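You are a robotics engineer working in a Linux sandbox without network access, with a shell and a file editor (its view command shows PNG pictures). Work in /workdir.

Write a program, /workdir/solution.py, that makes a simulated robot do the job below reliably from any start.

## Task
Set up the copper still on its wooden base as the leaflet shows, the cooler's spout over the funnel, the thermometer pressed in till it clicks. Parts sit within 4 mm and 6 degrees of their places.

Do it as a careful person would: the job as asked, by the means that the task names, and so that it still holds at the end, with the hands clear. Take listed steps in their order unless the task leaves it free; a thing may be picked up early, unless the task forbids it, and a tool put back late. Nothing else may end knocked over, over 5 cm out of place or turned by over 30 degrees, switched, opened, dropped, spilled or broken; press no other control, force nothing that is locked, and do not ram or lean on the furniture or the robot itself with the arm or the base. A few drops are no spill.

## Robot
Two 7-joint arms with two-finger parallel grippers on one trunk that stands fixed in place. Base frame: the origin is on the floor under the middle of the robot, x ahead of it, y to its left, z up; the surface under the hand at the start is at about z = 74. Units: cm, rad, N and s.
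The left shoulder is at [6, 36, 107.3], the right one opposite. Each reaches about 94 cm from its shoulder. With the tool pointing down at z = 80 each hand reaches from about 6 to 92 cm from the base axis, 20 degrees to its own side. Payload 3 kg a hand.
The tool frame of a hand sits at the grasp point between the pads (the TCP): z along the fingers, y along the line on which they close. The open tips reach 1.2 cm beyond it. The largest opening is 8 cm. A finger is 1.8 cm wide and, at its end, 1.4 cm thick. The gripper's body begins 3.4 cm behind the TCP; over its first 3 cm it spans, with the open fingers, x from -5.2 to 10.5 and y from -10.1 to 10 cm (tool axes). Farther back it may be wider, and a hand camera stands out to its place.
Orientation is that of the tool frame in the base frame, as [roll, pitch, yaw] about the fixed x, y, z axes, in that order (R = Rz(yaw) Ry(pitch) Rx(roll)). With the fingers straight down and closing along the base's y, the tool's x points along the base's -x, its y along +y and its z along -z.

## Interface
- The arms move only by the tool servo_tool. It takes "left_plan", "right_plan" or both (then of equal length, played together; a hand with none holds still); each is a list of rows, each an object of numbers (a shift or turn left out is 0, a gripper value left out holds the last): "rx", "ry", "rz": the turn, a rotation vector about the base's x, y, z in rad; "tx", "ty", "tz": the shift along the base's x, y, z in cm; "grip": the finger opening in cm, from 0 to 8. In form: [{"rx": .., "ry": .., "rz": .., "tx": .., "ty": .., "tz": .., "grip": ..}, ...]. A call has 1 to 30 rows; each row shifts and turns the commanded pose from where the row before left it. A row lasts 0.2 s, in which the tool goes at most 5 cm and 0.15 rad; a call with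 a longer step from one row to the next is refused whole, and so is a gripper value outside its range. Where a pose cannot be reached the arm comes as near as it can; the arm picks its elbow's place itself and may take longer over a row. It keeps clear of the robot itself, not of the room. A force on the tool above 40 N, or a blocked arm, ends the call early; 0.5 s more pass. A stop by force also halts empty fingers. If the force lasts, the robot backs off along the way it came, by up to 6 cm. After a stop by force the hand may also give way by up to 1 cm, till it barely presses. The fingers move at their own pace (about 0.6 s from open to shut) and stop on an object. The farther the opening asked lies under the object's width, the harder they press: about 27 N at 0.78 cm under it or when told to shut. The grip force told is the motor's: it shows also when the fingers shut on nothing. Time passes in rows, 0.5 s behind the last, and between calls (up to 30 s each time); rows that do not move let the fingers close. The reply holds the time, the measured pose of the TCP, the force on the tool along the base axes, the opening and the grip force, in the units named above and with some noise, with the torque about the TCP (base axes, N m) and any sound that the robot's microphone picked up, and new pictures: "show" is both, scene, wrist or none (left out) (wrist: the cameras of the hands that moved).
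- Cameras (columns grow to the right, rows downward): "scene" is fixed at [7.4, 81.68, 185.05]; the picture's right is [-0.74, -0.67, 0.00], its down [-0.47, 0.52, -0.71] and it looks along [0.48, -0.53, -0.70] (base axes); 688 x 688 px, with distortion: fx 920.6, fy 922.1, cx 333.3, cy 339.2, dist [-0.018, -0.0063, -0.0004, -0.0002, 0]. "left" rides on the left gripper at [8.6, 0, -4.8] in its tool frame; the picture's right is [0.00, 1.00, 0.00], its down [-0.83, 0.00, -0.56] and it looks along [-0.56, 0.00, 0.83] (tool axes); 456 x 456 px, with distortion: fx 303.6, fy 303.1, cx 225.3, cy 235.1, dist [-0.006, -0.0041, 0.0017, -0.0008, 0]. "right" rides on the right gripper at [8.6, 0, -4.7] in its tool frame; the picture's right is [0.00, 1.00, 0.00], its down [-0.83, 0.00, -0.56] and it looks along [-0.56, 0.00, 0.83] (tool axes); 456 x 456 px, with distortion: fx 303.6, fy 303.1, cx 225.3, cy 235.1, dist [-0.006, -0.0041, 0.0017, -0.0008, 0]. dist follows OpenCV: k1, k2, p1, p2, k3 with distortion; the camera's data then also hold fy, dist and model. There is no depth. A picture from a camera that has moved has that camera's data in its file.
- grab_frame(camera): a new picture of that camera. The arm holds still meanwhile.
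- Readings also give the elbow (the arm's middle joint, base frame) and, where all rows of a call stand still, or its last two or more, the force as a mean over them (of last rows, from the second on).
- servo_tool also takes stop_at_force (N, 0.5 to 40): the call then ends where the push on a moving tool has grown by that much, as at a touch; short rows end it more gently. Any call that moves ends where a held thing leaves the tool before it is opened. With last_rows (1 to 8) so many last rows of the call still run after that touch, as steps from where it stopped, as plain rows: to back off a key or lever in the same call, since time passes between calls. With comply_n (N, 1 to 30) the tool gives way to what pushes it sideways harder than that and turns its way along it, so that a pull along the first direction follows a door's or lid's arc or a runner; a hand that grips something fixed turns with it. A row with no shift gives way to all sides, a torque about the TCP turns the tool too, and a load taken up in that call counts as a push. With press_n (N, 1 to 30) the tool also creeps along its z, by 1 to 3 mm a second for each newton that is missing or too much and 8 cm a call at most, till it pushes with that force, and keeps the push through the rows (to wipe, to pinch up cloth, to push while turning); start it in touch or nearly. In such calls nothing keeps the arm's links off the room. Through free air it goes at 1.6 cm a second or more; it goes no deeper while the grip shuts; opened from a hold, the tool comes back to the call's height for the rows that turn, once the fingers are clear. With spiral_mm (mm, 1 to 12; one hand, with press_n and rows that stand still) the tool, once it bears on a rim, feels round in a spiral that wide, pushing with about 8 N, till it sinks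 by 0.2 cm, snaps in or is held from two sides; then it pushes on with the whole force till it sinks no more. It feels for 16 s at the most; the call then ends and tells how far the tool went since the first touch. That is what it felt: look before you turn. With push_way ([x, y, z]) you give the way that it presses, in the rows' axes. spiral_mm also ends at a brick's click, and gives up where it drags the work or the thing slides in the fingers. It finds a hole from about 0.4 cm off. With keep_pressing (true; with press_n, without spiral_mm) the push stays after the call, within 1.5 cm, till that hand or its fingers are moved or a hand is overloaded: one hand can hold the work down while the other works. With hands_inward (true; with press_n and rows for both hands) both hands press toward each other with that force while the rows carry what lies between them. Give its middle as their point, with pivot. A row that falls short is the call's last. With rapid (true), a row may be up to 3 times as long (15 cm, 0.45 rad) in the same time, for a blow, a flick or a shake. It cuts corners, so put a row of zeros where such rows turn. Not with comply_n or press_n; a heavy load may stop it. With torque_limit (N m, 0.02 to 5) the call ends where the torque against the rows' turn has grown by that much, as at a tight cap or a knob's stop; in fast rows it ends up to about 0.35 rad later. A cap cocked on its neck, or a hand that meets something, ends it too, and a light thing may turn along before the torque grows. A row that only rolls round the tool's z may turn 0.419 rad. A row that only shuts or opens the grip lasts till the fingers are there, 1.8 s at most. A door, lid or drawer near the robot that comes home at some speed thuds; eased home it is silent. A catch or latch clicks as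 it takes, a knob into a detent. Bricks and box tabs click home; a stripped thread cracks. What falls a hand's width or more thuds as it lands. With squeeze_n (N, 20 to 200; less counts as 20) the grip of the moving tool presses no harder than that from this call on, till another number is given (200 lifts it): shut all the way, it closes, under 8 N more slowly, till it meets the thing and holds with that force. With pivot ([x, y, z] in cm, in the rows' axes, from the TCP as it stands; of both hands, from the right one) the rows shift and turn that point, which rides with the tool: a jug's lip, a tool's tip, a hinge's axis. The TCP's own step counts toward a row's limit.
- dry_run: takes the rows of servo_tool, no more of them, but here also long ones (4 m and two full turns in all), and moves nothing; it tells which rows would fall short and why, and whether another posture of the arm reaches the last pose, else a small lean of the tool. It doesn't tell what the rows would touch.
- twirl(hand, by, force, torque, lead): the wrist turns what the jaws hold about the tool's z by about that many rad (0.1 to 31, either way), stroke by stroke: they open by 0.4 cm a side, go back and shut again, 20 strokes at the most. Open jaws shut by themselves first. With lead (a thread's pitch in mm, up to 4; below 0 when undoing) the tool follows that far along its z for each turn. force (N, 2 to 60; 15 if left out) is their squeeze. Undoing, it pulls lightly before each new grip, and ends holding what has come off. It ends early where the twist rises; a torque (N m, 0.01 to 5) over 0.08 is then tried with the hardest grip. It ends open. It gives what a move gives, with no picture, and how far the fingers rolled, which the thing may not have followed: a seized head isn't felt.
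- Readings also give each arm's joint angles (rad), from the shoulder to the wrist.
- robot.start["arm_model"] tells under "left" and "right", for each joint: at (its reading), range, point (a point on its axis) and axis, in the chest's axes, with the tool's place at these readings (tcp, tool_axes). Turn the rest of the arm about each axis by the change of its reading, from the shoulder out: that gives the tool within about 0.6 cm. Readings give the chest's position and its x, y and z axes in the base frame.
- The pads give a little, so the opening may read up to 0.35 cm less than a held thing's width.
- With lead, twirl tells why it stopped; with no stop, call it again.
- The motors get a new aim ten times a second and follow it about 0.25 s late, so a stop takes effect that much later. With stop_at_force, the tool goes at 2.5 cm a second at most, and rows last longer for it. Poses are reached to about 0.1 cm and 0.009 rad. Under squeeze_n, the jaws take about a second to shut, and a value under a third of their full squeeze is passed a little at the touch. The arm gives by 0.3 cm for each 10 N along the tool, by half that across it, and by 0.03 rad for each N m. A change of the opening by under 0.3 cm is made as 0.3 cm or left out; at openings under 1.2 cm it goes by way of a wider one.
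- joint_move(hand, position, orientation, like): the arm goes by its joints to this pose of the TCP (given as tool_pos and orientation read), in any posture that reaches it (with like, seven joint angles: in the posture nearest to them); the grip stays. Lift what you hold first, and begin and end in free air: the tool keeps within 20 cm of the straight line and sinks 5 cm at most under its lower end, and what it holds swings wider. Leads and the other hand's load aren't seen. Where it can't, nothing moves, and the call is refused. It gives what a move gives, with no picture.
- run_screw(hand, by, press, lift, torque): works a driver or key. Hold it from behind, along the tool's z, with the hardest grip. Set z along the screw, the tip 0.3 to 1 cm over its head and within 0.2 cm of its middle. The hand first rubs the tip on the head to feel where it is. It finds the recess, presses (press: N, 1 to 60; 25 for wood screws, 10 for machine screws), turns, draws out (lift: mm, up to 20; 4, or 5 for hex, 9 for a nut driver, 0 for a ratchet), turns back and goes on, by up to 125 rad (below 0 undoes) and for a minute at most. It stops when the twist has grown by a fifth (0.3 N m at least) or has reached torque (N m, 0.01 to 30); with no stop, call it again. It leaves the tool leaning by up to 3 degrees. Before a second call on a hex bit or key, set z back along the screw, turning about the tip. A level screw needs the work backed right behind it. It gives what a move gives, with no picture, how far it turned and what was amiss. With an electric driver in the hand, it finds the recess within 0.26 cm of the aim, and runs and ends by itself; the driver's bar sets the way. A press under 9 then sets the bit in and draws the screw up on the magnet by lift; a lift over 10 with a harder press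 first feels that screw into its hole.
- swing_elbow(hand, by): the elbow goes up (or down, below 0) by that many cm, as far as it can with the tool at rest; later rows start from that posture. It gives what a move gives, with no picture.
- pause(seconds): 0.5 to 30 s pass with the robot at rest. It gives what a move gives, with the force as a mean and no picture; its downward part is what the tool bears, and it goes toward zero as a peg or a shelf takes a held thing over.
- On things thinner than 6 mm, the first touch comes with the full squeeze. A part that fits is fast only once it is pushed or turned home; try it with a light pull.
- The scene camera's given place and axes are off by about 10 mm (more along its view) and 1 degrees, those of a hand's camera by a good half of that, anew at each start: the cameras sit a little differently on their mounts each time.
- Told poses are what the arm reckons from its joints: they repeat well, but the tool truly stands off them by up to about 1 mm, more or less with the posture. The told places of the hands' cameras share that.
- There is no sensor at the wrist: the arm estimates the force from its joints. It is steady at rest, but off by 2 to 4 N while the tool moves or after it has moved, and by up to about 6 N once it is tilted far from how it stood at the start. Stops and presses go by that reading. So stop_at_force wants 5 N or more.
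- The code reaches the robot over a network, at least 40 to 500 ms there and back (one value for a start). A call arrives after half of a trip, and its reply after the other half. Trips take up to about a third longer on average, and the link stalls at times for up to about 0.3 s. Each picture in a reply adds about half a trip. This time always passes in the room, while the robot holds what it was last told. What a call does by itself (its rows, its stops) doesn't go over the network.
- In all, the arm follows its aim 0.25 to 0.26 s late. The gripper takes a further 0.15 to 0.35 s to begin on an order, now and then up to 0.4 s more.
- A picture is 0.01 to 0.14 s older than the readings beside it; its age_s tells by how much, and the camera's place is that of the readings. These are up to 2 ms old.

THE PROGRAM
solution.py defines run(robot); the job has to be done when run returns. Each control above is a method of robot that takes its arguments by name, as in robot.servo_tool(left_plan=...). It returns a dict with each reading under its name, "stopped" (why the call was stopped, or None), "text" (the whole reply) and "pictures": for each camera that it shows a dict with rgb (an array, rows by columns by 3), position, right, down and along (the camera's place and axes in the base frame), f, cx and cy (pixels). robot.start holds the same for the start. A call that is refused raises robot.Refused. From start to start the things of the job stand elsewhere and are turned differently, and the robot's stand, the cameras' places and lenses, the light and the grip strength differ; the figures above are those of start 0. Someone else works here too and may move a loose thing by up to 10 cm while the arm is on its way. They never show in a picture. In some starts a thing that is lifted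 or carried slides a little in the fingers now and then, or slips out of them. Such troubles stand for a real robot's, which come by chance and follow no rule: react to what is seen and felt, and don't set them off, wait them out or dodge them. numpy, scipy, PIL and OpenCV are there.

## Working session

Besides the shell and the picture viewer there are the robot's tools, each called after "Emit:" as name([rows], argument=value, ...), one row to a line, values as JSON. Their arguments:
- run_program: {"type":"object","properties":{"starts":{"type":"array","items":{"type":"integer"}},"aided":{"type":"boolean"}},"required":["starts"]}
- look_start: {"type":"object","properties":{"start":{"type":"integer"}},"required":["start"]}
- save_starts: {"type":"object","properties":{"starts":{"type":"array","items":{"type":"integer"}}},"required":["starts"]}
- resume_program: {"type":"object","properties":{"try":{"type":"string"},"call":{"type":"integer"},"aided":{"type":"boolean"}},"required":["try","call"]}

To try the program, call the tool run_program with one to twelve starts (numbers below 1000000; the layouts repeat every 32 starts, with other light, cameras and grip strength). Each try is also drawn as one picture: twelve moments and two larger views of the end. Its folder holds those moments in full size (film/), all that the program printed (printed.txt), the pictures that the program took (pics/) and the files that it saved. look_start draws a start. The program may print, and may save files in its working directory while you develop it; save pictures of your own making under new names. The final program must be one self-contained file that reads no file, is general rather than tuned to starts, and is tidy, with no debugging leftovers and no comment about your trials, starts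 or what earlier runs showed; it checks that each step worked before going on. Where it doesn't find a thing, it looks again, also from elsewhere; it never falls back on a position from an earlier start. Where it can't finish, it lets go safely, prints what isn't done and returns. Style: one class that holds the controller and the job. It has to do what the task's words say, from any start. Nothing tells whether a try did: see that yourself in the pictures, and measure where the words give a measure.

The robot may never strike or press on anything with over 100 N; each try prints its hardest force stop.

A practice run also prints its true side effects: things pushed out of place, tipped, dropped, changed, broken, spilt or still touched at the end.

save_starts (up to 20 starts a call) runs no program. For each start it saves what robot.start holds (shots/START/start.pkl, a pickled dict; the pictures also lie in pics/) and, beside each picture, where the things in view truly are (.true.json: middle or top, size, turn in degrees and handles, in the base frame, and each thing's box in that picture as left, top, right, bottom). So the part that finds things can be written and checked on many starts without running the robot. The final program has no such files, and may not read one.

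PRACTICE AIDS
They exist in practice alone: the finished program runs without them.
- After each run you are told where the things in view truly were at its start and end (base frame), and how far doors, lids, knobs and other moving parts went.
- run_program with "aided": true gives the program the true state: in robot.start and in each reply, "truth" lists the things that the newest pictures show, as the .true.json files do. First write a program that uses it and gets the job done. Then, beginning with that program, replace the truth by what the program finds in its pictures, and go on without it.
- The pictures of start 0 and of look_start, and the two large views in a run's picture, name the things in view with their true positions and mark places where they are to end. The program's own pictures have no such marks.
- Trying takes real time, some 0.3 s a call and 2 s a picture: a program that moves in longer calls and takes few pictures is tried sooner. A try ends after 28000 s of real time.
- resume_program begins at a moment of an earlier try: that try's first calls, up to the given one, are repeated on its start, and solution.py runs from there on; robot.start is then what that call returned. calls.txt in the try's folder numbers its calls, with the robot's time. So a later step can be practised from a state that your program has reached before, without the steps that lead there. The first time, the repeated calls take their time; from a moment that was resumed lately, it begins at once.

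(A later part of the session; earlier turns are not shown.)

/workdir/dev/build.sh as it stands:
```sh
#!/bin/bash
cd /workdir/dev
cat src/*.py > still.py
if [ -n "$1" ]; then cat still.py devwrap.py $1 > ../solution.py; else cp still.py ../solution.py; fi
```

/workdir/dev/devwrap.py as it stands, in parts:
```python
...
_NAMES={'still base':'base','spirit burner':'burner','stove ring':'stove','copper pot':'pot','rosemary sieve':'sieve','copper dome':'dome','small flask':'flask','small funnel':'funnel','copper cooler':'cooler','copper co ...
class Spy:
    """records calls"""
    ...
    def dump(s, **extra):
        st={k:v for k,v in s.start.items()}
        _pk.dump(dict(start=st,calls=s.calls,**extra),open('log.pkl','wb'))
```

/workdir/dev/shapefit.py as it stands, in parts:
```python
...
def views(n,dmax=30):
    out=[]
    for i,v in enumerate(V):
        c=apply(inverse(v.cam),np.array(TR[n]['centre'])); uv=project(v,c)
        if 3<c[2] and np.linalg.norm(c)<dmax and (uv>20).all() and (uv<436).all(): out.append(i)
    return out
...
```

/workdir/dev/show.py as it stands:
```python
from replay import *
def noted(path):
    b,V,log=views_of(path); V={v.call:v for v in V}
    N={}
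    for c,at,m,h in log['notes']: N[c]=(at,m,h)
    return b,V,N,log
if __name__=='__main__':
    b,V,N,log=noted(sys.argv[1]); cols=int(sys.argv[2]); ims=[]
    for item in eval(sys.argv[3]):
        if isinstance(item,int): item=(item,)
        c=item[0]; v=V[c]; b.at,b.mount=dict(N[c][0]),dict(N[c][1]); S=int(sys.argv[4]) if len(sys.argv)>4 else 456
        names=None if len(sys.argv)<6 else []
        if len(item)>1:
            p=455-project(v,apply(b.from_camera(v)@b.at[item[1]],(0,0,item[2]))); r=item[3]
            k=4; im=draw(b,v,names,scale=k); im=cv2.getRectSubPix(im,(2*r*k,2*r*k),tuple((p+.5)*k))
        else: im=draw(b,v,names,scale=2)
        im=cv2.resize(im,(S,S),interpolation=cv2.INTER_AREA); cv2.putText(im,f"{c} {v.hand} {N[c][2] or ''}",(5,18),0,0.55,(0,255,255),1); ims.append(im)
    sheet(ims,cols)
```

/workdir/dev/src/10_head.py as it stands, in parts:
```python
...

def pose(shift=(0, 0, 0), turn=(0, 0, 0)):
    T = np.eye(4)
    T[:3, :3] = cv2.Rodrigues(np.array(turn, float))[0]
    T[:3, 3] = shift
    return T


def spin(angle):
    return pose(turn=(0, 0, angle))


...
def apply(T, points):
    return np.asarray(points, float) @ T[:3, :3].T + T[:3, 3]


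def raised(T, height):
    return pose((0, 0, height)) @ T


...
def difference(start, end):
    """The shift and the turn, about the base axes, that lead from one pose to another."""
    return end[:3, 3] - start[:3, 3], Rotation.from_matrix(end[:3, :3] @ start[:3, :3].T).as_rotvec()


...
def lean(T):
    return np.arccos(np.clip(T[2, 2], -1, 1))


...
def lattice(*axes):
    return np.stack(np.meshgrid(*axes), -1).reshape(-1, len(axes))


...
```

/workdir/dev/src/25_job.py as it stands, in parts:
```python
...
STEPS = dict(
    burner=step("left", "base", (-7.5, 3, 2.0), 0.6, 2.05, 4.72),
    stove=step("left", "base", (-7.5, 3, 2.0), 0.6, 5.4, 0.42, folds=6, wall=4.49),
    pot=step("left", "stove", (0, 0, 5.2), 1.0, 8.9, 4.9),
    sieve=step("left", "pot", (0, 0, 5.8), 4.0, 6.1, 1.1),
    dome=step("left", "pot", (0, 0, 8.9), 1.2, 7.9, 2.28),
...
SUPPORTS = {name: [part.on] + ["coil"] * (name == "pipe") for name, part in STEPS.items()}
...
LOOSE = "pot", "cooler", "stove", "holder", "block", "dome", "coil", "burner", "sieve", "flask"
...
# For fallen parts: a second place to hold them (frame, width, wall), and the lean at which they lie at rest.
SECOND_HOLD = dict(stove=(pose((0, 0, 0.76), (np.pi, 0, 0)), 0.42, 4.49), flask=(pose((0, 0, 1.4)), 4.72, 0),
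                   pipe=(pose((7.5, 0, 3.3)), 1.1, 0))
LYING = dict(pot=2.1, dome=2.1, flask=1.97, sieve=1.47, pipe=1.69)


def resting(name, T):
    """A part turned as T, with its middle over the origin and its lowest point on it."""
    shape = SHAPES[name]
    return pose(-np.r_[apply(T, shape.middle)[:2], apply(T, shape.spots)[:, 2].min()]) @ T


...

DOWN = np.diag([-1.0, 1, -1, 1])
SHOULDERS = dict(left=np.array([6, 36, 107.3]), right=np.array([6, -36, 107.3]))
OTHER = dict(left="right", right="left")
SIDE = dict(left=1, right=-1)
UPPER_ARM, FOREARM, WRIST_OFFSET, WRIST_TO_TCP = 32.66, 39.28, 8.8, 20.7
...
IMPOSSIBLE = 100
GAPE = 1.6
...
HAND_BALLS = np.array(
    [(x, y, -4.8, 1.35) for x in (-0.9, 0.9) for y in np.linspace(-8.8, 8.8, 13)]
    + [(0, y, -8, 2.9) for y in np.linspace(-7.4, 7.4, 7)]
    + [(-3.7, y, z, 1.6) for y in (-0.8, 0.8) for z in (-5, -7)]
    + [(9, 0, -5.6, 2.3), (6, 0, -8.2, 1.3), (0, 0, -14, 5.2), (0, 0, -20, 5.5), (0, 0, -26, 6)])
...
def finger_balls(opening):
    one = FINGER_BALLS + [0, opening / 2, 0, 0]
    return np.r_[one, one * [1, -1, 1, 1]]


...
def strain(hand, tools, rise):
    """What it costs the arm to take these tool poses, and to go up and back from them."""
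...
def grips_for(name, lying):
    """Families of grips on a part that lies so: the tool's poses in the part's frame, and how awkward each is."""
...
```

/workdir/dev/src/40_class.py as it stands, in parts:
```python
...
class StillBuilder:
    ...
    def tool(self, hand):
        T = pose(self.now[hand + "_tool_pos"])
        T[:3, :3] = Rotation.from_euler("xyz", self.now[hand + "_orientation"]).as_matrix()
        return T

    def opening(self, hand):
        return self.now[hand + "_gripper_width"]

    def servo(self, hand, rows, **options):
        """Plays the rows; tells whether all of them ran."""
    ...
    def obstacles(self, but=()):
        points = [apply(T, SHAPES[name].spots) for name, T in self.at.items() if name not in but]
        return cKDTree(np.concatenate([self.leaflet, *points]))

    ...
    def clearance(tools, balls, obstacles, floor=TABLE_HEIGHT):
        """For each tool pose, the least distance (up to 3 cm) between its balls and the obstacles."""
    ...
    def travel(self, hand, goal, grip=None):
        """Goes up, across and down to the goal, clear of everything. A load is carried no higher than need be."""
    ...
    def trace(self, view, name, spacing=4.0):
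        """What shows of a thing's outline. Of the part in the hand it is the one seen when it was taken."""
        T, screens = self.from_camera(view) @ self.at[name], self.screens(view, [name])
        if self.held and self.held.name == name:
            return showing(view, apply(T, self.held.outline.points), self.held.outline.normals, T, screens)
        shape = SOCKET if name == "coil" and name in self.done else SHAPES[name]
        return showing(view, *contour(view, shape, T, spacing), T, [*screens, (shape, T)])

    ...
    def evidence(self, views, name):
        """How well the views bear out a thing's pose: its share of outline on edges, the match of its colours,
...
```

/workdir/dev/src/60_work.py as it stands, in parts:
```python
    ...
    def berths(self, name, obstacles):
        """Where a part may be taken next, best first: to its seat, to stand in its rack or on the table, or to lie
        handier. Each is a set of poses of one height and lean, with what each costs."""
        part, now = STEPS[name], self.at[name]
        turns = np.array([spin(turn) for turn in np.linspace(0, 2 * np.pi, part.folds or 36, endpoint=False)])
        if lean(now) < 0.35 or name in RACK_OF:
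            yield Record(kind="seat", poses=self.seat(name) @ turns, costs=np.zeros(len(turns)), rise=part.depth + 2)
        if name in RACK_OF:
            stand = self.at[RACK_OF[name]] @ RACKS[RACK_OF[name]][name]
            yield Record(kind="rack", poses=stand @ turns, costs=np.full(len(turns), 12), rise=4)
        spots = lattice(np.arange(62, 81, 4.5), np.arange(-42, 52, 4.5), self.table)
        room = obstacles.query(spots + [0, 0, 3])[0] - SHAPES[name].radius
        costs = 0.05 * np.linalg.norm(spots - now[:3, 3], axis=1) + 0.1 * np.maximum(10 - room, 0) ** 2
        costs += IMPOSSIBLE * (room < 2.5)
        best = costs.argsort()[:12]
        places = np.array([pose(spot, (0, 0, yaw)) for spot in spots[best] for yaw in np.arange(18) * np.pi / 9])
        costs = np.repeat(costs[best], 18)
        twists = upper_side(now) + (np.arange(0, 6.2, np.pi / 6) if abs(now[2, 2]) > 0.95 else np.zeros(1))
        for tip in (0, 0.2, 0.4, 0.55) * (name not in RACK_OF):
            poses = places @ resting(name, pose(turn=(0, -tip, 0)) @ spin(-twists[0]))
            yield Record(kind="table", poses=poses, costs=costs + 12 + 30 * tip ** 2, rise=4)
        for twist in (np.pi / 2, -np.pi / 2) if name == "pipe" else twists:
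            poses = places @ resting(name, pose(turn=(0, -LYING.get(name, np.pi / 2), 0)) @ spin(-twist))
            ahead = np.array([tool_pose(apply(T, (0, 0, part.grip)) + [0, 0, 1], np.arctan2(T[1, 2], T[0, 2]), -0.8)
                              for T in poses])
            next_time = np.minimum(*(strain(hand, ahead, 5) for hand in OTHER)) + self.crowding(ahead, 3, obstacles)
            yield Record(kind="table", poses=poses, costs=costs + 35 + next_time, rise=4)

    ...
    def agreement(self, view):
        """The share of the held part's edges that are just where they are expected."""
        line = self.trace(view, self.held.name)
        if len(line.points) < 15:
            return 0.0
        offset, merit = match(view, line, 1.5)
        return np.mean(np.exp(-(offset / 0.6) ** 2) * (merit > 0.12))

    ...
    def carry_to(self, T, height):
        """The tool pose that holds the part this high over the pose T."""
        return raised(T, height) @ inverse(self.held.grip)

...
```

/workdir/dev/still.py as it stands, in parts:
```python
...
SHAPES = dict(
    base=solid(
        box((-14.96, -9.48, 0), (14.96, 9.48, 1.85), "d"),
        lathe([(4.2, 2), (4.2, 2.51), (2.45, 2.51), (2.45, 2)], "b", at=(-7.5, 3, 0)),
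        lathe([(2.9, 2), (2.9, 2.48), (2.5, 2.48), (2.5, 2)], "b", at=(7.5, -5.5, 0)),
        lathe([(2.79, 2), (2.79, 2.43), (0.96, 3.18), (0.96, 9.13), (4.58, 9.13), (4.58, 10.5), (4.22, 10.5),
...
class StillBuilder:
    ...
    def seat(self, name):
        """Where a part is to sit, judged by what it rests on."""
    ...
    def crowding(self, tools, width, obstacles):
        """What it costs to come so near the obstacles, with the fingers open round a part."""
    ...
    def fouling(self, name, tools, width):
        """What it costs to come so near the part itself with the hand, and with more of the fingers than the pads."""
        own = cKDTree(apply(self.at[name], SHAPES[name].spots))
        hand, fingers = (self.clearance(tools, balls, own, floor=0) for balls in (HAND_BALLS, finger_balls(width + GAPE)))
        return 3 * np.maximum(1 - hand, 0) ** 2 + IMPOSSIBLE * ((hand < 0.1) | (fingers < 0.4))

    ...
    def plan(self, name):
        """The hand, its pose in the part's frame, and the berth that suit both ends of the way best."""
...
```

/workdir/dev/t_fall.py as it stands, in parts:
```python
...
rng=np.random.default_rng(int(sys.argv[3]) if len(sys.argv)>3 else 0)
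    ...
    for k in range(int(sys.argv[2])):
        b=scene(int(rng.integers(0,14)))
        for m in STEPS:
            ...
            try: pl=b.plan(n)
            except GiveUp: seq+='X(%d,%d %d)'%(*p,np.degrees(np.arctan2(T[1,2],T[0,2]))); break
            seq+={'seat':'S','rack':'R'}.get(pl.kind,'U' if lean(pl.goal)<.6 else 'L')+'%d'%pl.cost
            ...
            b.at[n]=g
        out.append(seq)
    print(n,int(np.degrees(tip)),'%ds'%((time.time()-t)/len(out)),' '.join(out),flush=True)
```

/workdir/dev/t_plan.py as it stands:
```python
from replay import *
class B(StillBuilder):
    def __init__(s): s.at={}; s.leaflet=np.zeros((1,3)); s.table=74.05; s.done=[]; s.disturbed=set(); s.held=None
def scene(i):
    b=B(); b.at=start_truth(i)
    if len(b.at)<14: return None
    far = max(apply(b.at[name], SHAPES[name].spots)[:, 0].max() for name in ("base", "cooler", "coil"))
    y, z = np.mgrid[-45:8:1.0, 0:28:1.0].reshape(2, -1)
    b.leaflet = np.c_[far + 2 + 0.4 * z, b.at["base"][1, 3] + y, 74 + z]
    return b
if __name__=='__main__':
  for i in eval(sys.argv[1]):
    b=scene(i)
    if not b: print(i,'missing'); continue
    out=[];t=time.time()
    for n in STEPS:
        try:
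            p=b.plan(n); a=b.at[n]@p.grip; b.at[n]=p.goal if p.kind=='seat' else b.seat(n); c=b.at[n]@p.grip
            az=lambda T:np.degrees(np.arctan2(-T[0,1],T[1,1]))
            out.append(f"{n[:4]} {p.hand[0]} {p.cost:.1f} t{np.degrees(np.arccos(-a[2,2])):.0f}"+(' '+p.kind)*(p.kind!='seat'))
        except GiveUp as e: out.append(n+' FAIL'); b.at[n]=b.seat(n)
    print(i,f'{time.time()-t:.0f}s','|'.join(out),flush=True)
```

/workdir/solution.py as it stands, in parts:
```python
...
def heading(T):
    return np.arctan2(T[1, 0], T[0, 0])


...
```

```bash
cd /workdir/dev && python3 t_plan.py "range(8,14)" && cat > t_why.py <<'EOF'
from t_plan import *
def why(b,n):
    now=b.at[n]; ob=b.obstacles(but=[n])
    for f in grips_for(n,now):
        T=now@f.tools; foul=b.fouling(n,T,f.width)<100; tab=b.clearance(T,np.r_[HAND_BALLS,finger_balls(min(8,f.width+GAPE))],cKDTree([[0,0,0]]))>.1
        ok=foul&tab; cr=np.zeros(len(T),bool); cr[ok]=b.crowding(T[ok],f.width,ob)<100
        print(' family',len(T),'own',foul.sum(),'table',tab.sum(),'both',ok.sum(),'crowd',cr.sum(),[(cr&(strain(h,T,5)<100)).sum() for h in OTHER],'theta',np.unique(np.round(np.degrees(np.arccos(-f.tools[ok][:,2,2]))))[[0,-1]] if ok.any() else '')
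if __name__=='__main__':
  for n,tip,x,y,yaw in eval(sys.argv[1]):
    b=scene(0)
    for m in STEPS:
        if m==n: break
        b.at[m]=b.seat(m); b.done.append(m)
    b.at[n]=pose([x,y,74.05],(0,0,np.radians(yaw+180)))@resting(n,pose(turn=(0,-tip,0))@spin(np.pi/2))
    print(n,tip); why(b,n)
    try: p=b.plan(n); print('  ',p.kind,p.cost,lean(p.goal))
    except GiveUp: print('   X')
EOF
python3 t_why.py "[('funnel',1.57,57,-5,114),('funnel',3.14,57,-5,114),('burner',2.25,61,11,-80),('burner',1.57,61,11,-80),('pipe',1.69,60,-15,170),('pot',2.1,60,25,0),('dome',2.1,60,25,0),('cooler',1.57,60,-15,0),('thermometer',3.14,57,5,0)]"
```

```text
8 7s burn l 1.2 t14|stov l 0.2 t9|pot l 0.5 t18|siev l 0.2 t14|dome l 0.2 t14|flas l 0.9 t23|funn r 1.0 t14|cool r 0.5 t18|coil r 0.4 t18|pipe r 2.2 t29|ther l 0.8 t18
9 7s burn l 1.3 t14|stov l 0.1 t5|pot l 0.1 t9|siev l 0.1 t9|dome l 0.1 t9|flas l 0.6 t23|funn r 0.8 t9|cool r 0.3 t14|coil r 0.3 t14|pipe r 1.4 t29|ther l 0.8 t14
10 7s burn l 1.3 t9|stov l 0.1 t5|pot l 0.6 t23|siev l 0.1 t9|dome l 0.2 t14|flas l 0.8 t23|funn r 1.1 t18|cool r 0.3 t14|coil r 0.4 t18|pipe r 2.9 t29|ther l 0.8 t14
11 9s burn l 1.2 t14|stov l 0.0 t5|pot l 0.3 t18|siev l 0.1 t5|dome l 0.1 t9|flas l 0.7 t23|funn r 1.7 t14|cool r 0.5 t18|coil r 0.7 t23|pipe r 2.6 t29|ther l 0.7 t14
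12 7s burn l 1.2 t14|stov l 0.1 t9|pot l 0.8 t23|siev l 0.2 t14|dome l 0.2 t14|flas l 0.7 t23|funn r 1.3 t9|cool r 0.4 t18|coil r 0.4 t18|pipe r 2.4 t29|ther l 0.8 t18
13 7s burn l 1.4 t14|stov l 0.2 t5|pot l 0.2 t14|siev l 0.2 t14|dome l 0.2 t14|flas l 0.7 t23|funn r 0.6 t9|cool r 0.8 t23|coil r 0.9 t28|pipe r 3.3 t35|ther l 0.9 t18
funnel 1.57
 family 468 own 468 table 5 both 5 crowd 0 [np.int64(0), np.int64(0)] theta [37. 55.]
 family 7632 own 7632 table 378 both 378 crowd 0 [np.int64(0), np.int64(0)] theta [ 34. 149.]
   X
funnel 3.14
 family 468 own 468 table 0 both 0 crowd 0 [np.int64(0), np.int64(0)] theta 
 family 7632 own 7632 table 0 both 0 crowd 0 [np.int64(0), np.int64(0)] theta 
   X
burner 2.25
 family 468 own 468 table 0 both 0 crowd 0 [np.int64(0), np.int64(0)] theta 
 family 7632 own 7632 table 217 both 217 crowd 182 [np.int64(122), np.int64(73)] theta [ 74. 149.]
   table 52.89130435139559 1.5707963267948966
burner 1.57
 family 468 own 468 table 18 both 18 crowd 14 [np.int64(14), np.int64(9)] theta [32. 55.]
 family 7632 own 7632 table 541 both 541 crowd 402 [np.int64(244), np.int64(185)] theta [ 29. 149.]
   table 22.76286366808007 0.39999999999999997
pipe 1.69
 family 105 own 105 table 0 both 0 crowd 0 [np.int64(0), np.int64(0)] theta 
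 family 7632 own 4252 table 256 both 172 crowd 0 [np.int64(0), np.int64(0)] theta [ 46. 120.]
   X
pot 2.1
 family 468 own 468 table 0 both 0 crowd 0 [np.int64(0), np.int64(0)] theta 
 family 7632 own 3988 table 535 both 76 crowd 70 [np.int64(33), np.int64(0)] theta [57. 86.]
   table 30.11784418870584 0.2
dome 2.1
 family 468 own 468 table 0 both 0 crowd 0 [np.int64(0), np.int64(0)] theta 
 family 7632 own 5030 table 126 both 61 crowd 52 [np.int64(48), np.int64(0)] theta [ 69. 115.]
   table 33.11186110518289 0.39999999999999997
cooler 1.57
 family 936 own 818 table 140 both 111 crowd 0 [np.int64(0), np.int64(0)] theta [ 5. 50.]
 family 3816 own 1244 table 686 both 111 crowd 1 [np.int64(0), np.int64(1)] theta [ 6. 52.]
   table 74.28777915439377 1.5707963267948966
thermometer 3.14
 family 468 own 468 table 0 both 0 crowd 0 [np.int64(0), np.int64(0)] theta 
 family 7632 own 7632 table 0 both 0 crowd 0 [np.int64(0), np.int64(0)] theta 
   X
```

```bash
cd /workdir/dev && python3 - <<'EOF'
def rep(path,a,new,n=1):
    s=open(path).read(); assert s.count(a)>=1,(path,a); open(path,'w').write(s.replace(a,new))
rep('src/25_job.py','''SECOND_HOLD = dict(stove=(pose((0, 0, 0.76), (np.pi, 0, 0)), 0.42, 4.49), flask=(pose((0, 0, 1.4)), 4.72, 0),
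                   pipe=(pose((7.5, 0, 3.3)), 1.1, 0))''','''SECOND_HOLD = dict(
    stove=(pose((0, 0, 0.76)) @ DOWN, 0.42, 4.49), flask=(pose((0, 0, 1.4)), 4.72, 0),
    funnel=(pose((0, 0, -0.35)) @ DOWN, 1.3, 0), pipe=(pose((7.5, 0, 3.3)), 1.1, 0),
    thermometer=(pose((0, 0, 1.75)) @ DOWN, 1.36, 0))''')
rep('src/25_job.py','DOWN = np.diag([-1.0, 1, -1, 1])\n','')
rep('src/10_head.py','def pose(shift','DOWN = np.diag([-1.0, 1, -1, 1])\n\n\ndef pose(shift')
rep('src/60_work.py','''        for twist in (np.pi / 2, -np.pi / 2) if name == "pipe" else twists:
            poses = places @ resting(name, pose(turn=(0, -LYING.get(name, np.pi / 2), 0)) @ spin(-twist))''','''        for twist, more in product((np.pi / 2, -np.pi / 2) if name == "pipe" else twists, (0, 0.25)):
            poses = places @ resting(name, pose(turn=(0, -LYING.get(name, np.pi / 2) - more, 0)) @ spin(-twist))''')
rep('src/60_work.py','costs=costs + 35 + next_time','costs=costs + 35 + 20 * more + next_time')
rep('src/60_work.py','np.arange(0, 6.2, np.pi / 6) if abs(now[2, 2]) > 0.95','np.arange(6) * np.pi / 3 if now[2, 2] < -0.95')
rep('t_fall.py',"b=scene(int(rng.integers(0,14)))","sc=int(rng.integers(0,14)); b=scene(sc)")
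rep('t_fall.py',"seq+='X(%d,%d %d)'%(*p,","seq+='X(%d:%d,%d,%d)'%(sc,*p,")
rep('t_fall.py',"        out.append(seq)","        out.append(seq+('[%d %s]'%(sc,g[:2,3]) if i==3 else ''))")
EOF
./build.sh; (python3 t_fall.py burner,pipe 10 > a.txt 2>&1 &  python3 t_fall.py funnel,thermometer 10 > b.txt 2>&1; wait); cat a.txt b.txt
```

```text
burner 89 2s U47S1 U33S1 U33U13U13U13[6 [ 71. -42.]] U59S1 U32S1 U39S1 U33S1 L53U24S1 U23S1 U29S1
burner 128 2s L54U22S1 L53U23S1 L54U20S1 L54U23S1 X(0:70,23,149) X(7:71,14,-125) X(7:61,11,-80) X(3:63,33,-176) L60U24S1 L68U22S1
pipe 96 1s X(10:62,-19,115) X(8:60,-27,-131) X(12:68,-12,-104) X(4:74,-14,-4) X(7:69,-14,-104) L61S15 R50S2 S23 X(2:64,-16,-175) X(2:72,-20,-8)
funnel 51 2s X(11:65,-9,-31) S17 S32 S16 S18 S20 S4 X(8:67,-12,131) S3 S28
funnel 89 1s X(8:73,-12,-118) X(12:64,-6,-98) L51S6 S27 S16 S7 S4 S29 L56S5 S22
funnel 180 4s L56S11 L54S11 L53S13 L52S10 L61S11 L55S10 L61S10 L53S14 L58S15 L55S11
thermometer 89 1s S13 S15 S14 S7 S12 X(2:55,-3,-112) S17 S16 S5 S17
thermometer 63 1s X(0:72,7,71) S16 S2 X(8:64,7,-1) S15 S4 S5 S8 S4 X(1:62,3,-89)
thermometer 180 4s L58S10 L54S10 L56S10 L54S10 L53S10 L55S10 L53S10 L54S10 L56S10 L55S10
```

```bash
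cd /workdir/dev && python3 - <<'EOF'
def rep(path,a,new,n=1):
    s=open(path).read(); assert s.count(a)>=1,(path,a); open(path,'w').write(s.replace(a,new))
rep('src/60_work.py','''        costs = 0.05 * np.linalg.norm(spots - now[:3, 3], axis=1) + 0.1 * np.maximum(10 - room, 0) ** 2
        costs += IMPOSSIBLE * (room < 2.5)
''','''        costs = 0.1 * np.maximum(10 - room, 0) ** 2 + IMPOSSIBLE * (room < 2.5)
        costs += 0.05 * np.linalg.norm(spots - now[:3, 3], axis=1) + 0.1 * np.abs(spots[:, 1] - self.seat(name)[1, 3])
''')
EOF
cat > x_full.py <<'EOF'
import builtins
_log=open('dev.txt','w')
def say(*a): builtins.print(*a,file=_log,flush=True)
print=say
class Dev(StillBuilder):
    notes=[]; events=[]; lines={}
    def err(s,name):
        for t in s.robot.truth or []:
            if _NAMES.get(t['name'])==name and name in s.at:
                c=apply(s.at[name],(0,-2.35*(name=='cooler'),{'pipe':4.6}.get(name,SHAPES[name].faces[...,2].max()/2))); return 'TRUE d%s tilt%s'%(c-t['centre'],t['tilt'])
        return ''
    def look(s,hand):
        v=super().look(hand); v.call=len(s.robot.calls); s.note([v]); s.last=v; return v
    def note(s,views):
        for v in views: s.notes.append((v.call,dict(s.at),dict(s.mount),s.held and s.held.name)); s.lines[v.call]=s.held and (s.held.outline,s.held.grip)
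    def plan(s,name):
        p=super().plan(name); tl=lambda T:np.degrees(lean(T@DOWN))
        print('==',name,p.hand,p.kind,'cost %.1f'%p.cost,'w',p.width,'lean %.0f>%.0f tool %.0f>%.0f'%(np.degrees(lean(s.at[name])),np.degrees(lean(p.goal)),tl(s.at[name]@p.grip),tl(p.goal@p.grip)),p.grip[:3,3],'call',len(s.robot.calls))
        if getattr(s,'prev',0)==name: s.events.append({'seat':'S','rack':'R'}.get(p.kind,'U' if lean(p.goal)<.6 else 'L'))
        s.prev=name; return p
    def search(s,views,name,*a,**k):
        r=super().search(views,name,*a,**k); s.note(views)
        if hasattr(s,'prev') or not r: s.events.append('search:%s:%d'%(name,r)); print('  search',name,len(views),fmt(s.at[name]) if r else 'NOT FOUND',s.err(name))
        return r
    def locate(s,views,name,point,*a):
        t=_tm.process_time(); r=super().locate(views,name,point,*a); s.note(views); e=r and s.evidence(views,name)
        print('  locate',views[0].call,name,point[:2],'%.0fs'%(_tm.process_time()-t),fmt(s.at[name])+' e%.2f c%.2f n%d '%(e.edges,e.colour,e.count)+s.err(name) if r else 'NOT FOUND')
        s.events.append('%.0fdeg'%np.degrees(lean(s.at[name])) if r else '?'); return r
    def confirm(s,view,name,span):
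        a=s.at[name]; r=super().confirm(view,name,span); e=s.evidence([view],name); s.note([view])
        print('  confirm',view.call,name,fmt(s.at[name]),'d',s.at[name][:3,3]-a[:3,3],'e%.2f c%.2f n%d'%(e.edges,e.colour,e.count),s.err(name),'' if r else 'NO')
        if not r: s.events.append('unconfirmed:'+name)
        return r
    def abandon(s):
        n=s.held.name; s.events.append('|lost:'+n); print('  LOST',len(s.robot.calls),'w%.2f'%s.opening(s.held.hand),fmt(s.at[n])); super().abandon()
    def track(s,*a_,**k):
        n=s.held.name; a=s.held.home if k.get('shoved') else s.tool(s.held.hand)@s.held.grip
        view=super().track(*a_,**k)
        s.note([view]); d=s.at[n][:3,3]-a[:3,3]
        print('  track',view.call,'w%.2f'%s.opening(s.held.hand),'a%.2f n%d'%(s.agreement(view),len(s.trace(view,n).points)),*(['d',d,np.degrees(difference(a,s.at[n])[1])] if abs(d).max()>1e-6 else []),s.err(n),'l%.0f'%np.degrees(lean(s.at[n])))
        if np.linalg.norm(d)>.25: s.events.append('slid:'+n)
        return view
    def aim(s,name):
        r=super().aim(name); s.note([s.last]); print('    seat',*['%s e%.2f %s'%(m,s.evidence([s.last],m).edges,s.err(m)[5:-6]) for m in SUPPORTS[name]]); return r
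    def lower(s,goal,enough):
        c=len(s.robot.calls); r=super().lower(goal,enough); n=s.held.name; print('  lowered',s.at[n][:3,3]-goal[:3,3])
        if any('spiral_mm' in x[1] for x in s.robot.calls[c:]): s.events.append('spiral:'+n)
        if not r: s.events.append('jam:'+n)
        return r
    def move(s,hand,*g,**k):
        r=super().move(hand,*g,**k)
        if not r and 'stop_at_force' not in k: print('  SHORT',len(s.robot.calls),*difference(s.tool(hand),g[-1])); s.events.append('short')
        return r
    def inspect(s):
        middle=apply(s.at['base'],(0,1,11)); c=len(s.notes); o=s.evidence; L=[]
        def ev(v,n): e=o(v,n); L.append('%s %.2f/%d'%(n[:4],e.edges,e.count)); return e
        s.evidence=ev
        try: super().inspect()
        finally: del s.evidence; print('  inspect',len(s.robot.calls),*L[:11])
def run(robot):
    spy=Spy(robot); b=Dev(spy); t=_tm.process_time()
    try: b.run()
    finally:
        import resource; print('cpu',round(_tm.process_time()-t),'MB',resource.getrusage(0).ru_maxrss//1024)
        spy.dump(mount=b.mount,at=b.at,notes=b.notes,lines=b.lines)
        builtins.print('done',len(b.done),' '.join(b.events),[i+1 for i,c in enumerate(spy.calls) if 'thud' in str(c[2].get('heard'))])
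EOF
cat > x_fall.py <<'EOF'
_Dev=Dev
class Dev(_Dev):
    dropped=set()
    def survey(s):
        super().survey(); s.rng=np.random.default_rng(int(abs(s.at['base'][0,3]*1e4))); s.victims=VICTIMS(s.rng)
    def put(s,name,goal):
        if name in s.dropped or name not in s.victims: return super().put(name,goal)
        s.dropped.add(name); hand=s.held.hand; rng=s.rng; w=s.held.width
        if rng.uniform()<TOPPLE:
            ob=s.obstacles(but=[name]); spots=lattice(np.arange(62,78,2.),SIDE[hand]*np.arange(-5,45,2.),s.table); room=ob.query(spots+[0,0,3])[0]
            spots=spots[room>min(room.max()-1,13)]
            for _ in range(3000):
                T=pose(spots[rng.integers(len(spots))],(0,0,rng.uniform(0,6.3)))@resting(name,pose(turn=(0,TIP.get(name,1.0),0))@spin(rng.uniform(0,6.3))); G=s.carry_to(T,1.)
                if strain(hand,G,5)<20 and s.crowding(G[None],w,ob)[0]<30: break
            else: return super().put(name,goal)
            s.travel(hand,raised(G,3)); s.move(hand,G)
            try: s.servo(hand,[{'grip':min(w+GAPE,8)}])
            except Slipped: s.events.append('|topple'); raise
        else:
            mv=s.move; goals=[]; s.move=lambda h,*g,**k:goals.extend(g)
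            s.travel(hand,s.carry_to(goal,STEPS[name].depth+2)); del s.move
            k=int(rng.integers(1,len(goals)+1)); s.move(hand,*goals[:k],stride=3.0)
            s.servo(hand,[{'grip':min(w+1.5,8),'tz':.5}]+[{'tz':1.}]*3)
        raise Slipped
    def try_step(s,name):
        try: super().try_step(name)
        except GiveUp as e:
            s.events.append('GIVEUP(%s)'%e); print('GIVEUP',e)
            if name not in('burner','sieve','funnel','flask'): raise
            del STEPS_LEFT[name]; s.at.pop(name,0) if 'sight' in str(e) else 0; s.disturbed.discard(name)
            global LOOSE; LOOSE=tuple(n for n in LOOSE if n!=name)
            if name=='flask': del STEPS_LEFT['funnel']
    def missing(s): return [n for n in STEPS_LEFT if n not in s.done]
STEPS_LEFT=dict(STEPS); TIP=dict(pot=1.1,stove=1.1,burner=1.3,cooler=1.0,coil=.9,sieve=.9,dome=.9,flask=1.1,funnel=.5,thermometer=.5,pipe=.5)
EOF
cat > x_cfg.py <<'EOF'
TOPPLE=1; VICTIMS=lambda rng:set(STEPS)
EOF
./build.sh "x_full.py"; python3 -c "import sys; sys.path.insert(0,'..'); import solution"; rm -f dev.txt
```

```text
(no output)
```

Emit:
run_program(starts=[24,26], aided=true)

```text
start 24: the program crashed; ended at 68 s after 31 calls; force stops 0; side effects: none; picture: runs/018_start24/film.png
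truly, at the start (base frame, cm): still base middle [75.9, 6.7, 79.2], turned -93.0 degrees; spirit burner middle [57.7, 24.5, 75.9], turned -101.0 degrees; stove ring middle [71.5, 30.9, 77.1], turned -95.0 degrees; copper pot middle [84.0, 29.5, 78.9], turned -90.0 degrees; rosemary sieve middle [58.1, 37.7, 77.4], turned -83.0 degrees; copper dome middle [82.5, 44.1, 78.3], turned -104.0 degrees; small flask middle [60.4, 16.1, 76.3], turned -64.0 degrees; small funnel middle [60.6, -9.3, 77.3], turned -57.0 degrees; copper cooler middle [78.3, -16.7, 78.2], turned -79.0 degrees; copper coil middle [70.7, -33.3, 79.6], turned -55.0 degrees; swan neck pipe middle [59.2, -25.0, 80.2], turned -93.0 degrees; thermometer middle [57.7, -4.8, 77.1], turned -57.0 degrees; pipe holder middle [59.2, -25.0, 77.3], turned -93.0 degrees; drilled block middle [59.2, -7.0, 75.5], turned -57.0 degrees
truly, at the end (base frame, cm): still base middle [75.9, 6.7, 79.2], turned -93.0 degrees; spirit burner middle [57.7, 24.5, 75.9], turned -101.0 degrees; stove ring middle [71.5, 30.9, 77.1], turned -95.0 degrees; copper pot middle [84.0, 29.5, 78.9], turned -90.0 degrees; rosemary sieve middle [58.1, 37.7, 77.4], turned -83.0 degrees; copper dome middle [82.5, 44.1, 78.3], turned -104.0 degrees; small flask middle [60.4, 16.1, 76.3], turned -64.0 degrees; copper cooler middle [78.3, -16.7, 78.2], turned -79.0 degrees; copper coil middle [70.7, -33.3, 79.6], turned -55.0 degrees; swan neck pipe middle [59.2, -25.0, 80.2], turned -93.0 degrees; thermometer middle [57.7, -4.8, 77.1], turned -57.0 degrees; drilled block middle [59.2, -7.0, 75.5], turned -57.0 degrees; pipe holder middle [59.2, -25.0, 77.3], turned -93.0 degrees
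done 0  []
Traceback (most recent call last):
  File "solution.py", line 1437, in run
    try: b.run()
         ~~~~~^^
  File "solution.py", line 1343, in run
    self.try_step(name)
    ~~~~~~~~~~~~~^^^^^^
  File "solution.py", line 1317, in try_step
    if not self.pick(name, plan):
           ~~~~~~~~~^^^^^^^^^^^^
  File "solution.py", line 1158, in pick
    if not self.confirm(self.look(hand), name, span=2.4):
           ~~~~~~~~~~~~^^^^^^^^^^^^^^^^^^^^^^^^^^^^^^^^^
  File "solution.py", line 1406, in confirm
    print('  confirm',view.call,name,fmt(s.at[name]),'d',s.at[name][:3,3]-a[:3,3],'e%.2f c%.2f n%d'%(e.edges,e.colour,e.count),s.err(name),'' if r else 'NO')
                                     ^^^
NameError: name 'fmt' is not defined

start 26: the program crashed; ended at 69 s after 31 calls; force stops 0; side effects: none; picture: runs/018_start26/film.png
truly, at the start (base frame, cm): still base middle [75.5, 5.8, 79.2], turned -90.0 degrees; spirit burner middle [64.4, 27.4, 75.9], turned -89.0 degrees; stove ring middle [74.2, 30.0, 77.1], turned -91.0 degrees; copper pot middle [94.3, 29.1, 78.9], turned -76.0 degrees; rosemary sieve middle [72.6, 41.6, 77.4], turned -92.0 degrees; copper dome middle [81.3, 44.2, 78.3], turned -88.0 degrees; small flask middle [58.8, 19.5, 76.3], turned -60.0 degrees; small funnel middle [61.3, 2.6, 77.3], turned -93.0 degrees; copper cooler middle [82.2, -19.2, 78.2], turned -81.0 degrees; copper coil middle [84.8, -33.9, 79.6], turned -82.0 degrees; swan neck pipe middle [64.4, -21.1, 80.2], turned -118.0 degrees; thermometer middle [61.6, 8.0, 77.1], turned -93.0 degrees; pipe holder middle [64.4, -21.1, 77.3], turned -118.0 degrees; drilled block middle [61.5, 5.3, 75.5], turned -93.0 degrees
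truly, at the end (base frame, cm): still base middle [75.5, 5.8, 79.2], turned -90.0 degrees; spirit burner middle [64.4, 27.4, 75.9], turned -89.0 degrees; stove ring middle [74.2, 30.0, 77.1], turned -91.0 degrees; copper pot middle [94.3, 29.1, 78.9], turned -76.0 degrees; rosemary sieve middle [72.6, 41.6, 77.4], turned -92.0 degrees; copper dome middle [81.3, 44.2, 78.3], turned -88.0 degrees; small flask middle [58.8, 19.5, 76.3], turned -60.0 degrees; small funnel middle [61.3, 2.6, 77.3], turned -93.0 degrees; copper cooler middle [82.2, -19.2, 78.2], turned -81.0 degrees; copper coil middle [84.8, -33.9, 79.6], turned -82.0 degrees; swan neck pipe middle [64.4, -21.1, 80.2], turned -118.0 degrees; drilled block middle [61.5, 5.3, 75.5], turned -93.0 degrees; pipe holder middle [64.4, -21.1, 77.3], turned -118.0 degrees
done 0  []
Traceback (most recent call last):
  File "solution.py", line 1437, in run
    try: b.run()
         ~~~~~^^
  File "solution.py", line 1343, in run
    self.try_step(name)
    ~~~~~~~~~~~~~^^^^^^
  File "solution.py", line 1317, in try_step
    if not self.pick(name, plan):
           ~~~~~~~~~^^^^^^^^^^^^
  File "solution.py", line 1158, in pick
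    if not self.confirm(self.look(hand), name, span=2.4):
           ~~~~~~~~~~~~^^^^^^^^^^^^^^^^^^^^^^^^^^^^^^^^^
  File "solution.py", line 1406, in confirm
    print('  confirm',view.call,name,fmt(s.at[name]),'d',s.at[name][:3,3]-a[:3,3],'e%.2f c%.2f n%d'%(e.edges,e.colour,e.count),s.err(name),'' if r else 'NO')
                                     ^^^
NameError: name 'fmt' is not defined
```

```bash
cd /workdir/dev && cat >> devwrap.py <<'EOF'
def fmt(T): return '%s y%.1f l%.1f'%(T[:3,3]-[0,0,74],np.degrees(heading(T)),np.degrees(lean(T)))
EOF
cat > lint.py <<'EOF'
import ast,builtins,sys
src=open(sys.argv[1]).read(); t=ast.parse(src); names=set(dir(builtins)); attrs=set()
for n in ast.walk(t):
    if isinstance(n,(ast.FunctionDef,ast.ClassDef)): names.add(n.name); attrs.add(n.name)
    elif isinstance(n,ast.arg): names.add(n.arg)
    elif isinstance(n,ast.Name) and isinstance(n.ctx,ast.Store): names.add(n.id)
    elif isinstance(n,ast.alias): names.add((n.asname or n.name).split('.')[0])
    elif isinstance(n,ast.ExceptHandler) and n.name: names.add(n.name)
    elif isinstance(n,ast.Attribute) and isinstance(n.ctx,ast.Store): attrs.add(n.attr)
used={n.id for n in ast.walk(t) if isinstance(n,ast.Name) and isinstance(n.ctx,ast.Load)}|{n.attr for n in ast.walk(t) if isinstance(n,ast.Attribute) and isinstance(n.ctx,ast.Load)}
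for n in ast.walk(t):
    if isinstance(n,ast.Name) and n.id not in names: print('undefined',n.id,n.lineno)
    if isinstance(n,ast.Attribute) and isinstance(n.value,ast.Name) and n.value.id in('self',) and n.attr not in attrs: print('no attr',n.attr,n.lineno)
    if isinstance(n,ast.FunctionDef) and n.name not in used and n.name[0]!='_': print('unused',n.name)
if len(sys.argv)>2:
    for i,l in enumerate(src.split('\n')):
        if len(l)>120: print('long',i+1,len(l))
EOF
./build.sh "x_full.py"; python3 lint.py ../solution.py
```

```text
(no output)
```

Emit:
run_program(starts=[24], aided=true)

```text
start 24: the program ran to its end; ended at 453 s after 299 calls; force stops 0; side effects: none; picture: runs/019_start24/film.png
truly, at the start (base frame, cm): still base middle [75.9, 6.7, 79.2], turned -93.0 degrees; spirit burner middle [57.7, 24.5, 75.9], turned -101.0 degrees; stove ring middle [71.5, 30.9, 77.1], turned -95.0 degrees; copper pot middle [84.0, 29.5, 78.9], turned -90.0 degrees; rosemary sieve middle [58.1, 37.7, 77.4], turned -83.0 degrees; copper dome middle [82.5, 44.1, 78.3], turned -104.0 degrees; small flask middle [60.4, 16.1, 76.3], turned -64.0 degrees; small funnel middle [60.6, -9.3, 77.3], turned -57.0 degrees; copper cooler middle [78.3, -16.7, 78.2], turned -79.0 degrees; copper coil middle [70.7, -33.3, 79.6], turned -55.0 degrees; swan neck pipe middle [59.2, -25.0, 80.2], turned -93.0 degrees; thermometer middle [57.7, -4.8, 77.1], turned -57.0 degrees; pipe holder middle [59.2, -25.0, 77.3], turned -93.0 degrees; drilled block middle [59.2, -7.0, 75.5], turned -57.0 degrees
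truly, at the end (base frame, cm): still base middle [75.9, 6.7, 79.2], turned -93.0 degrees; spirit burner middle [79.2, 14.1, 77.9], turned -108.0 degrees; stove ring middle [79.3, 14.0, 79.1], turned -93.0 degrees; copper pot middle [79.3, 14.1, 86.1], turned -102.0 degrees; copper dome middle [79.3, 14.1, 94.4], turned -126.0 degrees; small flask middle [70.0, -0.5, 78.3], turned -57.0 degrees; small funnel middle [70.0, -0.4, 81.0], turned 15.0 degrees; copper cooler middle [76.1, -0.7, 87.7], turned -95.0 degrees; copper coil middle [78.5, -0.9, 89.5], turned -31.0 degrees; swan neck pipe middle [78.9, 6.6, 98.3], turned -93.0 degrees; thermometer middle [79.3, 14.1, 103.0], turned -15.0 degrees; pipe holder middle [59.2, -25.0, 77.3], turned -93.0 degrees
done 11 |lost:burner 0deg S slid:cooler []
```

```bash
cd /workdir/dev && grep -v "seat base\|^    seat" ../runs/019_start24/dev.txt | cut -c1-170 | awk '/== stove/{p=0} NR==1{p=1} /== cooler/{p=1} /== coil/{p=0} p||/==|inspect|cpu/'
```

```text
== burner left seat cost 1.2 w 4.72 lean 0>0 tool 18>18 [0.   0.   2.27] call 29
  confirm 31 burner [57.83 24.6   0.05] y-0.0 l0.0 d [0.09 0.01 0.  ] e0.90 c0.59 n147 TRUE d[0.13 0.1  0.08] tilt0 
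  confirm 34 burner [57.86 24.55  0.05] y-0.0 l0.0 d [ 0.03 -0.05 -0.  ] e0.41 c0.65 n178 TRUE d[0.16 0.05 0.08] tilt0 
  track 36 w4.65 a0.83 n121 d [-0.    0.07 -0.  ] [ 0.   -0.02  0.  ] TRUE d[0.12 0.07 0.08] tilt0 l0
   [call 37] STOP stopped in row 4 (left hand): the held thing left the tool
  LOST 37 w1.95 [57.75 24.63  3.1 ] y-0.1 l0.1
  locate 42 burner [57.74 24.63] 5s [58.02 24.83  0.07] y90.0 l0.2 e0.90 c0.55 n279 TRUE d[0.02 0.12 0.1 ] tilt0
  inspect 51
== burner left seat cost 1.2 w 4.72 lean 0>0 tool 14>14 [0.   0.   2.23] call 54
  confirm 56 burner [58.06 24.79  0.05] y90.0 l0.0 d [ 0.02 -0.02  0.  ] e0.94 c0.61 n149 TRUE d[0.06 0.09 0.08] tilt0 
  confirm 59 burner [58.14 24.78  0.05] y90.0 l0.0 d [ 0.08 -0.01  0.  ] e0.73 c0.68 n178 TRUE d[0.14 0.08 0.08] tilt0 
  track 61 w4.65 a0.83 n182 d [-0.02 -0.02 -0.  ] [-0.01  0.    0.01] TRUE d[ 0.14  0.07 -0.02] tilt0 l0
  track 64 w4.65 a0.62 n182 TRUE d[0.03 0.08 0.05] tilt0 l0
  track 66 w4.65 a0.66 n182 TRUE d[0.09 0.02 0.06] tilt0 l0
   [call 68] STOP stopped in row 12 (left hand): touch
  track 69 w4.65 a0.58 n122 TRUE d[0.07 0.05 0.03] tilt0 l0
  lowered [-0.02 -0.01  0.05]
  confirm 73 burner [79.33 14.16  2.05] y87.5 l0.0 d [ 0.04 -0.01  0.  ] e0.79 c0.48 n123 TRUE d[0.13 0.06 0.08] tilt0 
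== stove left seat cost 0.1 w 0.42 lean 0>0 tool 0>0 [1.54 4.22 5.4 ] call 75
== pot left seat cost 0.1 w 4.9 lean 0>0 tool 9>9 [0.   0.   9.03] call 96
== sieve left seat cost 0.0 w 1.1 lean 0>0 tool 5>5 [0.   0.   6.17] call 117
== dome left seat cost 0.1 w 2.28 lean 0>0 tool 9>9 [0.   0.   8.03] call 139
== flask left seat cost 0.6 w 2.13 lean 0>0 tool 23>23 [0.   0.   4.86] call 160
== funnel right seat cost 1.1 w 3.72 lean 0>0 tool 14>14 [0.   0.   2.73] call 182
== cooler right seat cost 0.2 w 0.38 lean 0>0 tool 14>14 [3.81 0.67 7.68] call 203
  confirm 205 cooler [ 80.78 -16.2    0.05] y-79.4 l0.0 d [-0.02  0.02  0.  ] e0.74 c0.30 n545 TRUE d[0.17 0.07 0.07] tilt0 
  confirm 208 cooler [ 80.83 -16.16   0.05] y-79.2 l0.0 d [0.05 0.04 0.  ] e0.49 c0.68 n608 TRUE d[0.22 0.1  0.07] tilt0 
  track 210 w0.37 a0.13 n482 TRUE d[-0.03 -0.23 -0.03] tilt0 l0
  track 213 w0.37 a0.28 n482 d [0.24 0.02 0.15] [ 0.17 -1.75 -0.07] TRUE d[ 0.02 -0.12  0.09] tilt1 l1
  track 215 w0.37 a0.28 n482 TRUE d[ 0.06 -0.13  0.21] tilt1 l0
   [call 217] STOP stopped in row 14 (right hand): touch
  track 218 w0.37 a0.24 n424 TRUE d[ 0.11 -0.13  0.14] tilt1 l1
  lowered [0.06 0.02 0.18]
  confirm 222 cooler [78.73 -0.86  9.55] y-95.4 l0.0 d [ 0.1  -0.05  0.  ] e0.74 c0.33 n512 TRUE d[0.19 0.06 0.07] tilt0 
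== coil right seat cost 0.3 w 2.24 lean 0>0 tool 18>18 [ 0.    0.   10.52] call 224
== pipe right seat cost 1.7 w 1.1 lean 0>0 tool 29>29 [-1.    0.    8.09] call 247
== thermometer left seat cost 0.4 w 3.31 lean 0>0 tool 9>9 [0.   0.   3.83] call 269
  inspect 298 burn 0.00/0 stov 0.54/290 pot 0.76/142 siev 0.00/0 dome 0.56/184 flas 0.45/78 funn 0.87/161 cool 0.73/425 coil 0.57/54 pipe 0.57/308 ther 0.59/115
cpu 49 MB 405
```

```bash
cd /workdir/runs && for n in cooler stove; do for f in 013_start*/dev.txt 015_start*/dev.txt 019_*/dev.txt; do awk -v n=$n -v f=$f '$1=="=="{p=($2==n);k=0} p&&$1=="track"&&k++==0{print f,n,$0}' $f | cut -c1-150; done; done; cd ../dev; python3 show.py ../runs/019_start24 3 "[34,208,210]" 456
```

```text
013_start0/dev.txt cooler   track 185 w0.38 a0.16>0.84 n361 d [ 0.03  0.17 -0.02] [0.08 0.03 1.54] TRUE d[ 0.05  0.04 -0.05] tilt0 
013_start1/dev.txt cooler   track 197 w0.40 a0.08>0.81 n219 d [ 0.14 -0.04 -0.02] [-0.02 -0.06 -1.86] TRUE d[0.03 0.03 0.06] tilt0 
013_start10/dev.txt cooler   track 205 w0.38 a0.22>0.84 n356 d [ 0.07  0.25 -0.02] [ 0.18 -0.01  2.68] TRUE d[ 0.12  0.03 -0.05] tilt0 
013_start11/dev.txt cooler   track 188 w0.39 a0.18>0.85 n418 d [ 0.02  0.15 -0.02] [0.05 0.01 1.21] TRUE d[ 0.08 -0.11  0.06] tilt0 
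013_start12/dev.txt cooler   track 185 w0.36 a0.06>0.86 n364 d [ 0.18 -0.12 -0.06] [-0.23 -0.6  -1.12] TRUE d[ 0.1   0.04 -0.04] tilt0 
013_start13/dev.txt cooler   track 215 w0.40 a0.16>0.66 n207 d [-0.1   0.04  0.18] [-0.35  0.75  0.58] TRUE d[-0.27 -0.02  0.16] tilt0 
013_start13/dev.txt cooler   track 294 w0.42 a0.09>0.73 n222 d [-0.1   0.18  0.09] [-0.24  0.47  0.08] TRUE d[-0.09 -0.2   0.1 ] tilt0 
013_start13/dev.txt cooler   track 373 w0.40 a0.17>0.87 n207 d [0.01 0.09 0.04] [-0.21 -0.37  0.8 ] TRUE d[-0.12  0.01  0.15] tilt0 
013_start13/dev.txt cooler   track 452 w0.42 a0.07>0.83 n229 d [-0.07  0.11  0.  ] [ 0.1  -0.38 -0.09] TRUE d[-0.25 -0.23  0.11] tilt0 
013_start13/dev.txt cooler   track 531 w0.42 a0.08>0.78 n174 d [-0.13  0.1   0.03] [-0.06 -0.34 -0.75] TRUE d[-0.25 -0.24  0.26] tilt0 
013_start16/dev.txt cooler   track 185 w0.35 a0.10>0.89 n389 d [ 0.09 -0.15 -0.03] [-0.12 -0.05 -0.57] TRUE d[-0.   -0.04 -0.05] tilt0 
013_start7/dev.txt cooler   track 185 w0.40 a0.12>0.81 n428 d [-0.02  0.06  0.01] [-0.27  0.53  1.16] TRUE d[ 0.07 -0.01 -0.05] tilt0 
015_start17/dev.txt cooler   track 239 w0.32 a0.84 n642 d [ 0.08 -0.03 -0.  ] [ 0.03 -0.07 -0.48] TRUE d[0.01 0.03 0.07] tilt0
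019_start24/dev.txt cooler   track 210 w0.37 a0.13 n482 TRUE d[-0.03 -0.23 -0.03] tilt0 l0
013_start0/dev.txt stove   track 58 w0.38 a0.29>0.86 n634 d [ 0.04 -0.04 -0.02] [-0.08  0.09 -0.77] TRUE d[ 0.05  0.01 -0.02] tilt0 
013_start1/dev.txt stove   track 67 w0.36 a0.15>0.88 n622 d [0.04 0.07 0.05] [ 0.83  0.02 -0.58] TRUE d[0.07 0.04 0.02] tilt1 
013_start10/dev.txt stove   track 58 w0.35 a0.10>0.86 n565 d [0.13 0.12 0.01] [-0.32  0.03  1.39] TRUE d[-0.03  0.07  0.01] tilt0 
013_start10/dev.txt stove   track 78 w0.43 a0.10>0.89 n506 d [ 0.07  0.14 -0.01] [0.17 0.02 0.68] TRUE d[ 0.01 -0.   -0.02] tilt0 
013_start11/dev.txt stove   track 61 w0.44 a0.25>0.83 n544 d [ 0.12  0.04 -0.01] [0.01 0.06 1.37] TRUE d[ 0.05 -0.02 -0.01] tilt0 
013_start12/dev.txt stove   track 58 w0.36 a0.05>0.77 n614 d [0.13 0.05 0.01] [ 0.2  -0.06 -1.52] TRUE d[ 0.03 -0.06 -0.02] tilt0 
013_start13/dev.txt stove   track 58 w0.33 a0.09>0.87 n606 d [ 0.12 -0.02  0.11] [ 1.42  0.23 -1.37] TRUE d[ 0.07  0.05 -0.02] tilt1 
013_start16/dev.txt stove   track 58 w0.35 a0.09>0.88 n608 d [-0.03 -0.07 -0.03] [-0.15  0.11 -0.12] TRUE d[ 0.04  0.04 -0.01] tilt0 
013_start7/dev.txt stove   track 58 w0.33 a0.15>0.83 n740 d [0.07 0.04 0.  ] [-0.12 -0.02  0.91] TRUE d[-0.03 -0.   -0.03] tilt0 
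015_start10/dev.txt stove   track 62 w0.35 a0.82 n552 d [0.15 0.06 0.  ] [-0.03  0.01  1.73] TRUE d[0.04 0.05 0.03] tilt0
015_start13/dev.txt stove   track 61 w0.33 a0.53 n623 d [ 0.12 -0.01  0.01] [ 0.1   0.   -1.31] TRUE d[ 0.05  0.01 -0.06] tilt1
015_start17/dev.txt stove   track 84 w0.40 a0.89 n600 d [0.01 0.04 0.  ] [-0.02  0.02  0.17] TRUE d[ 0.05 -0.02  0.03] tilt0
019_start24/dev.txt stove   track 82 w0.34 a0.85 n741 d [ 0.08  0.11 -0.  ] [0.01 0.   1.13] TRUE d[0.04 0.08 0.03] tilt0 l0
```

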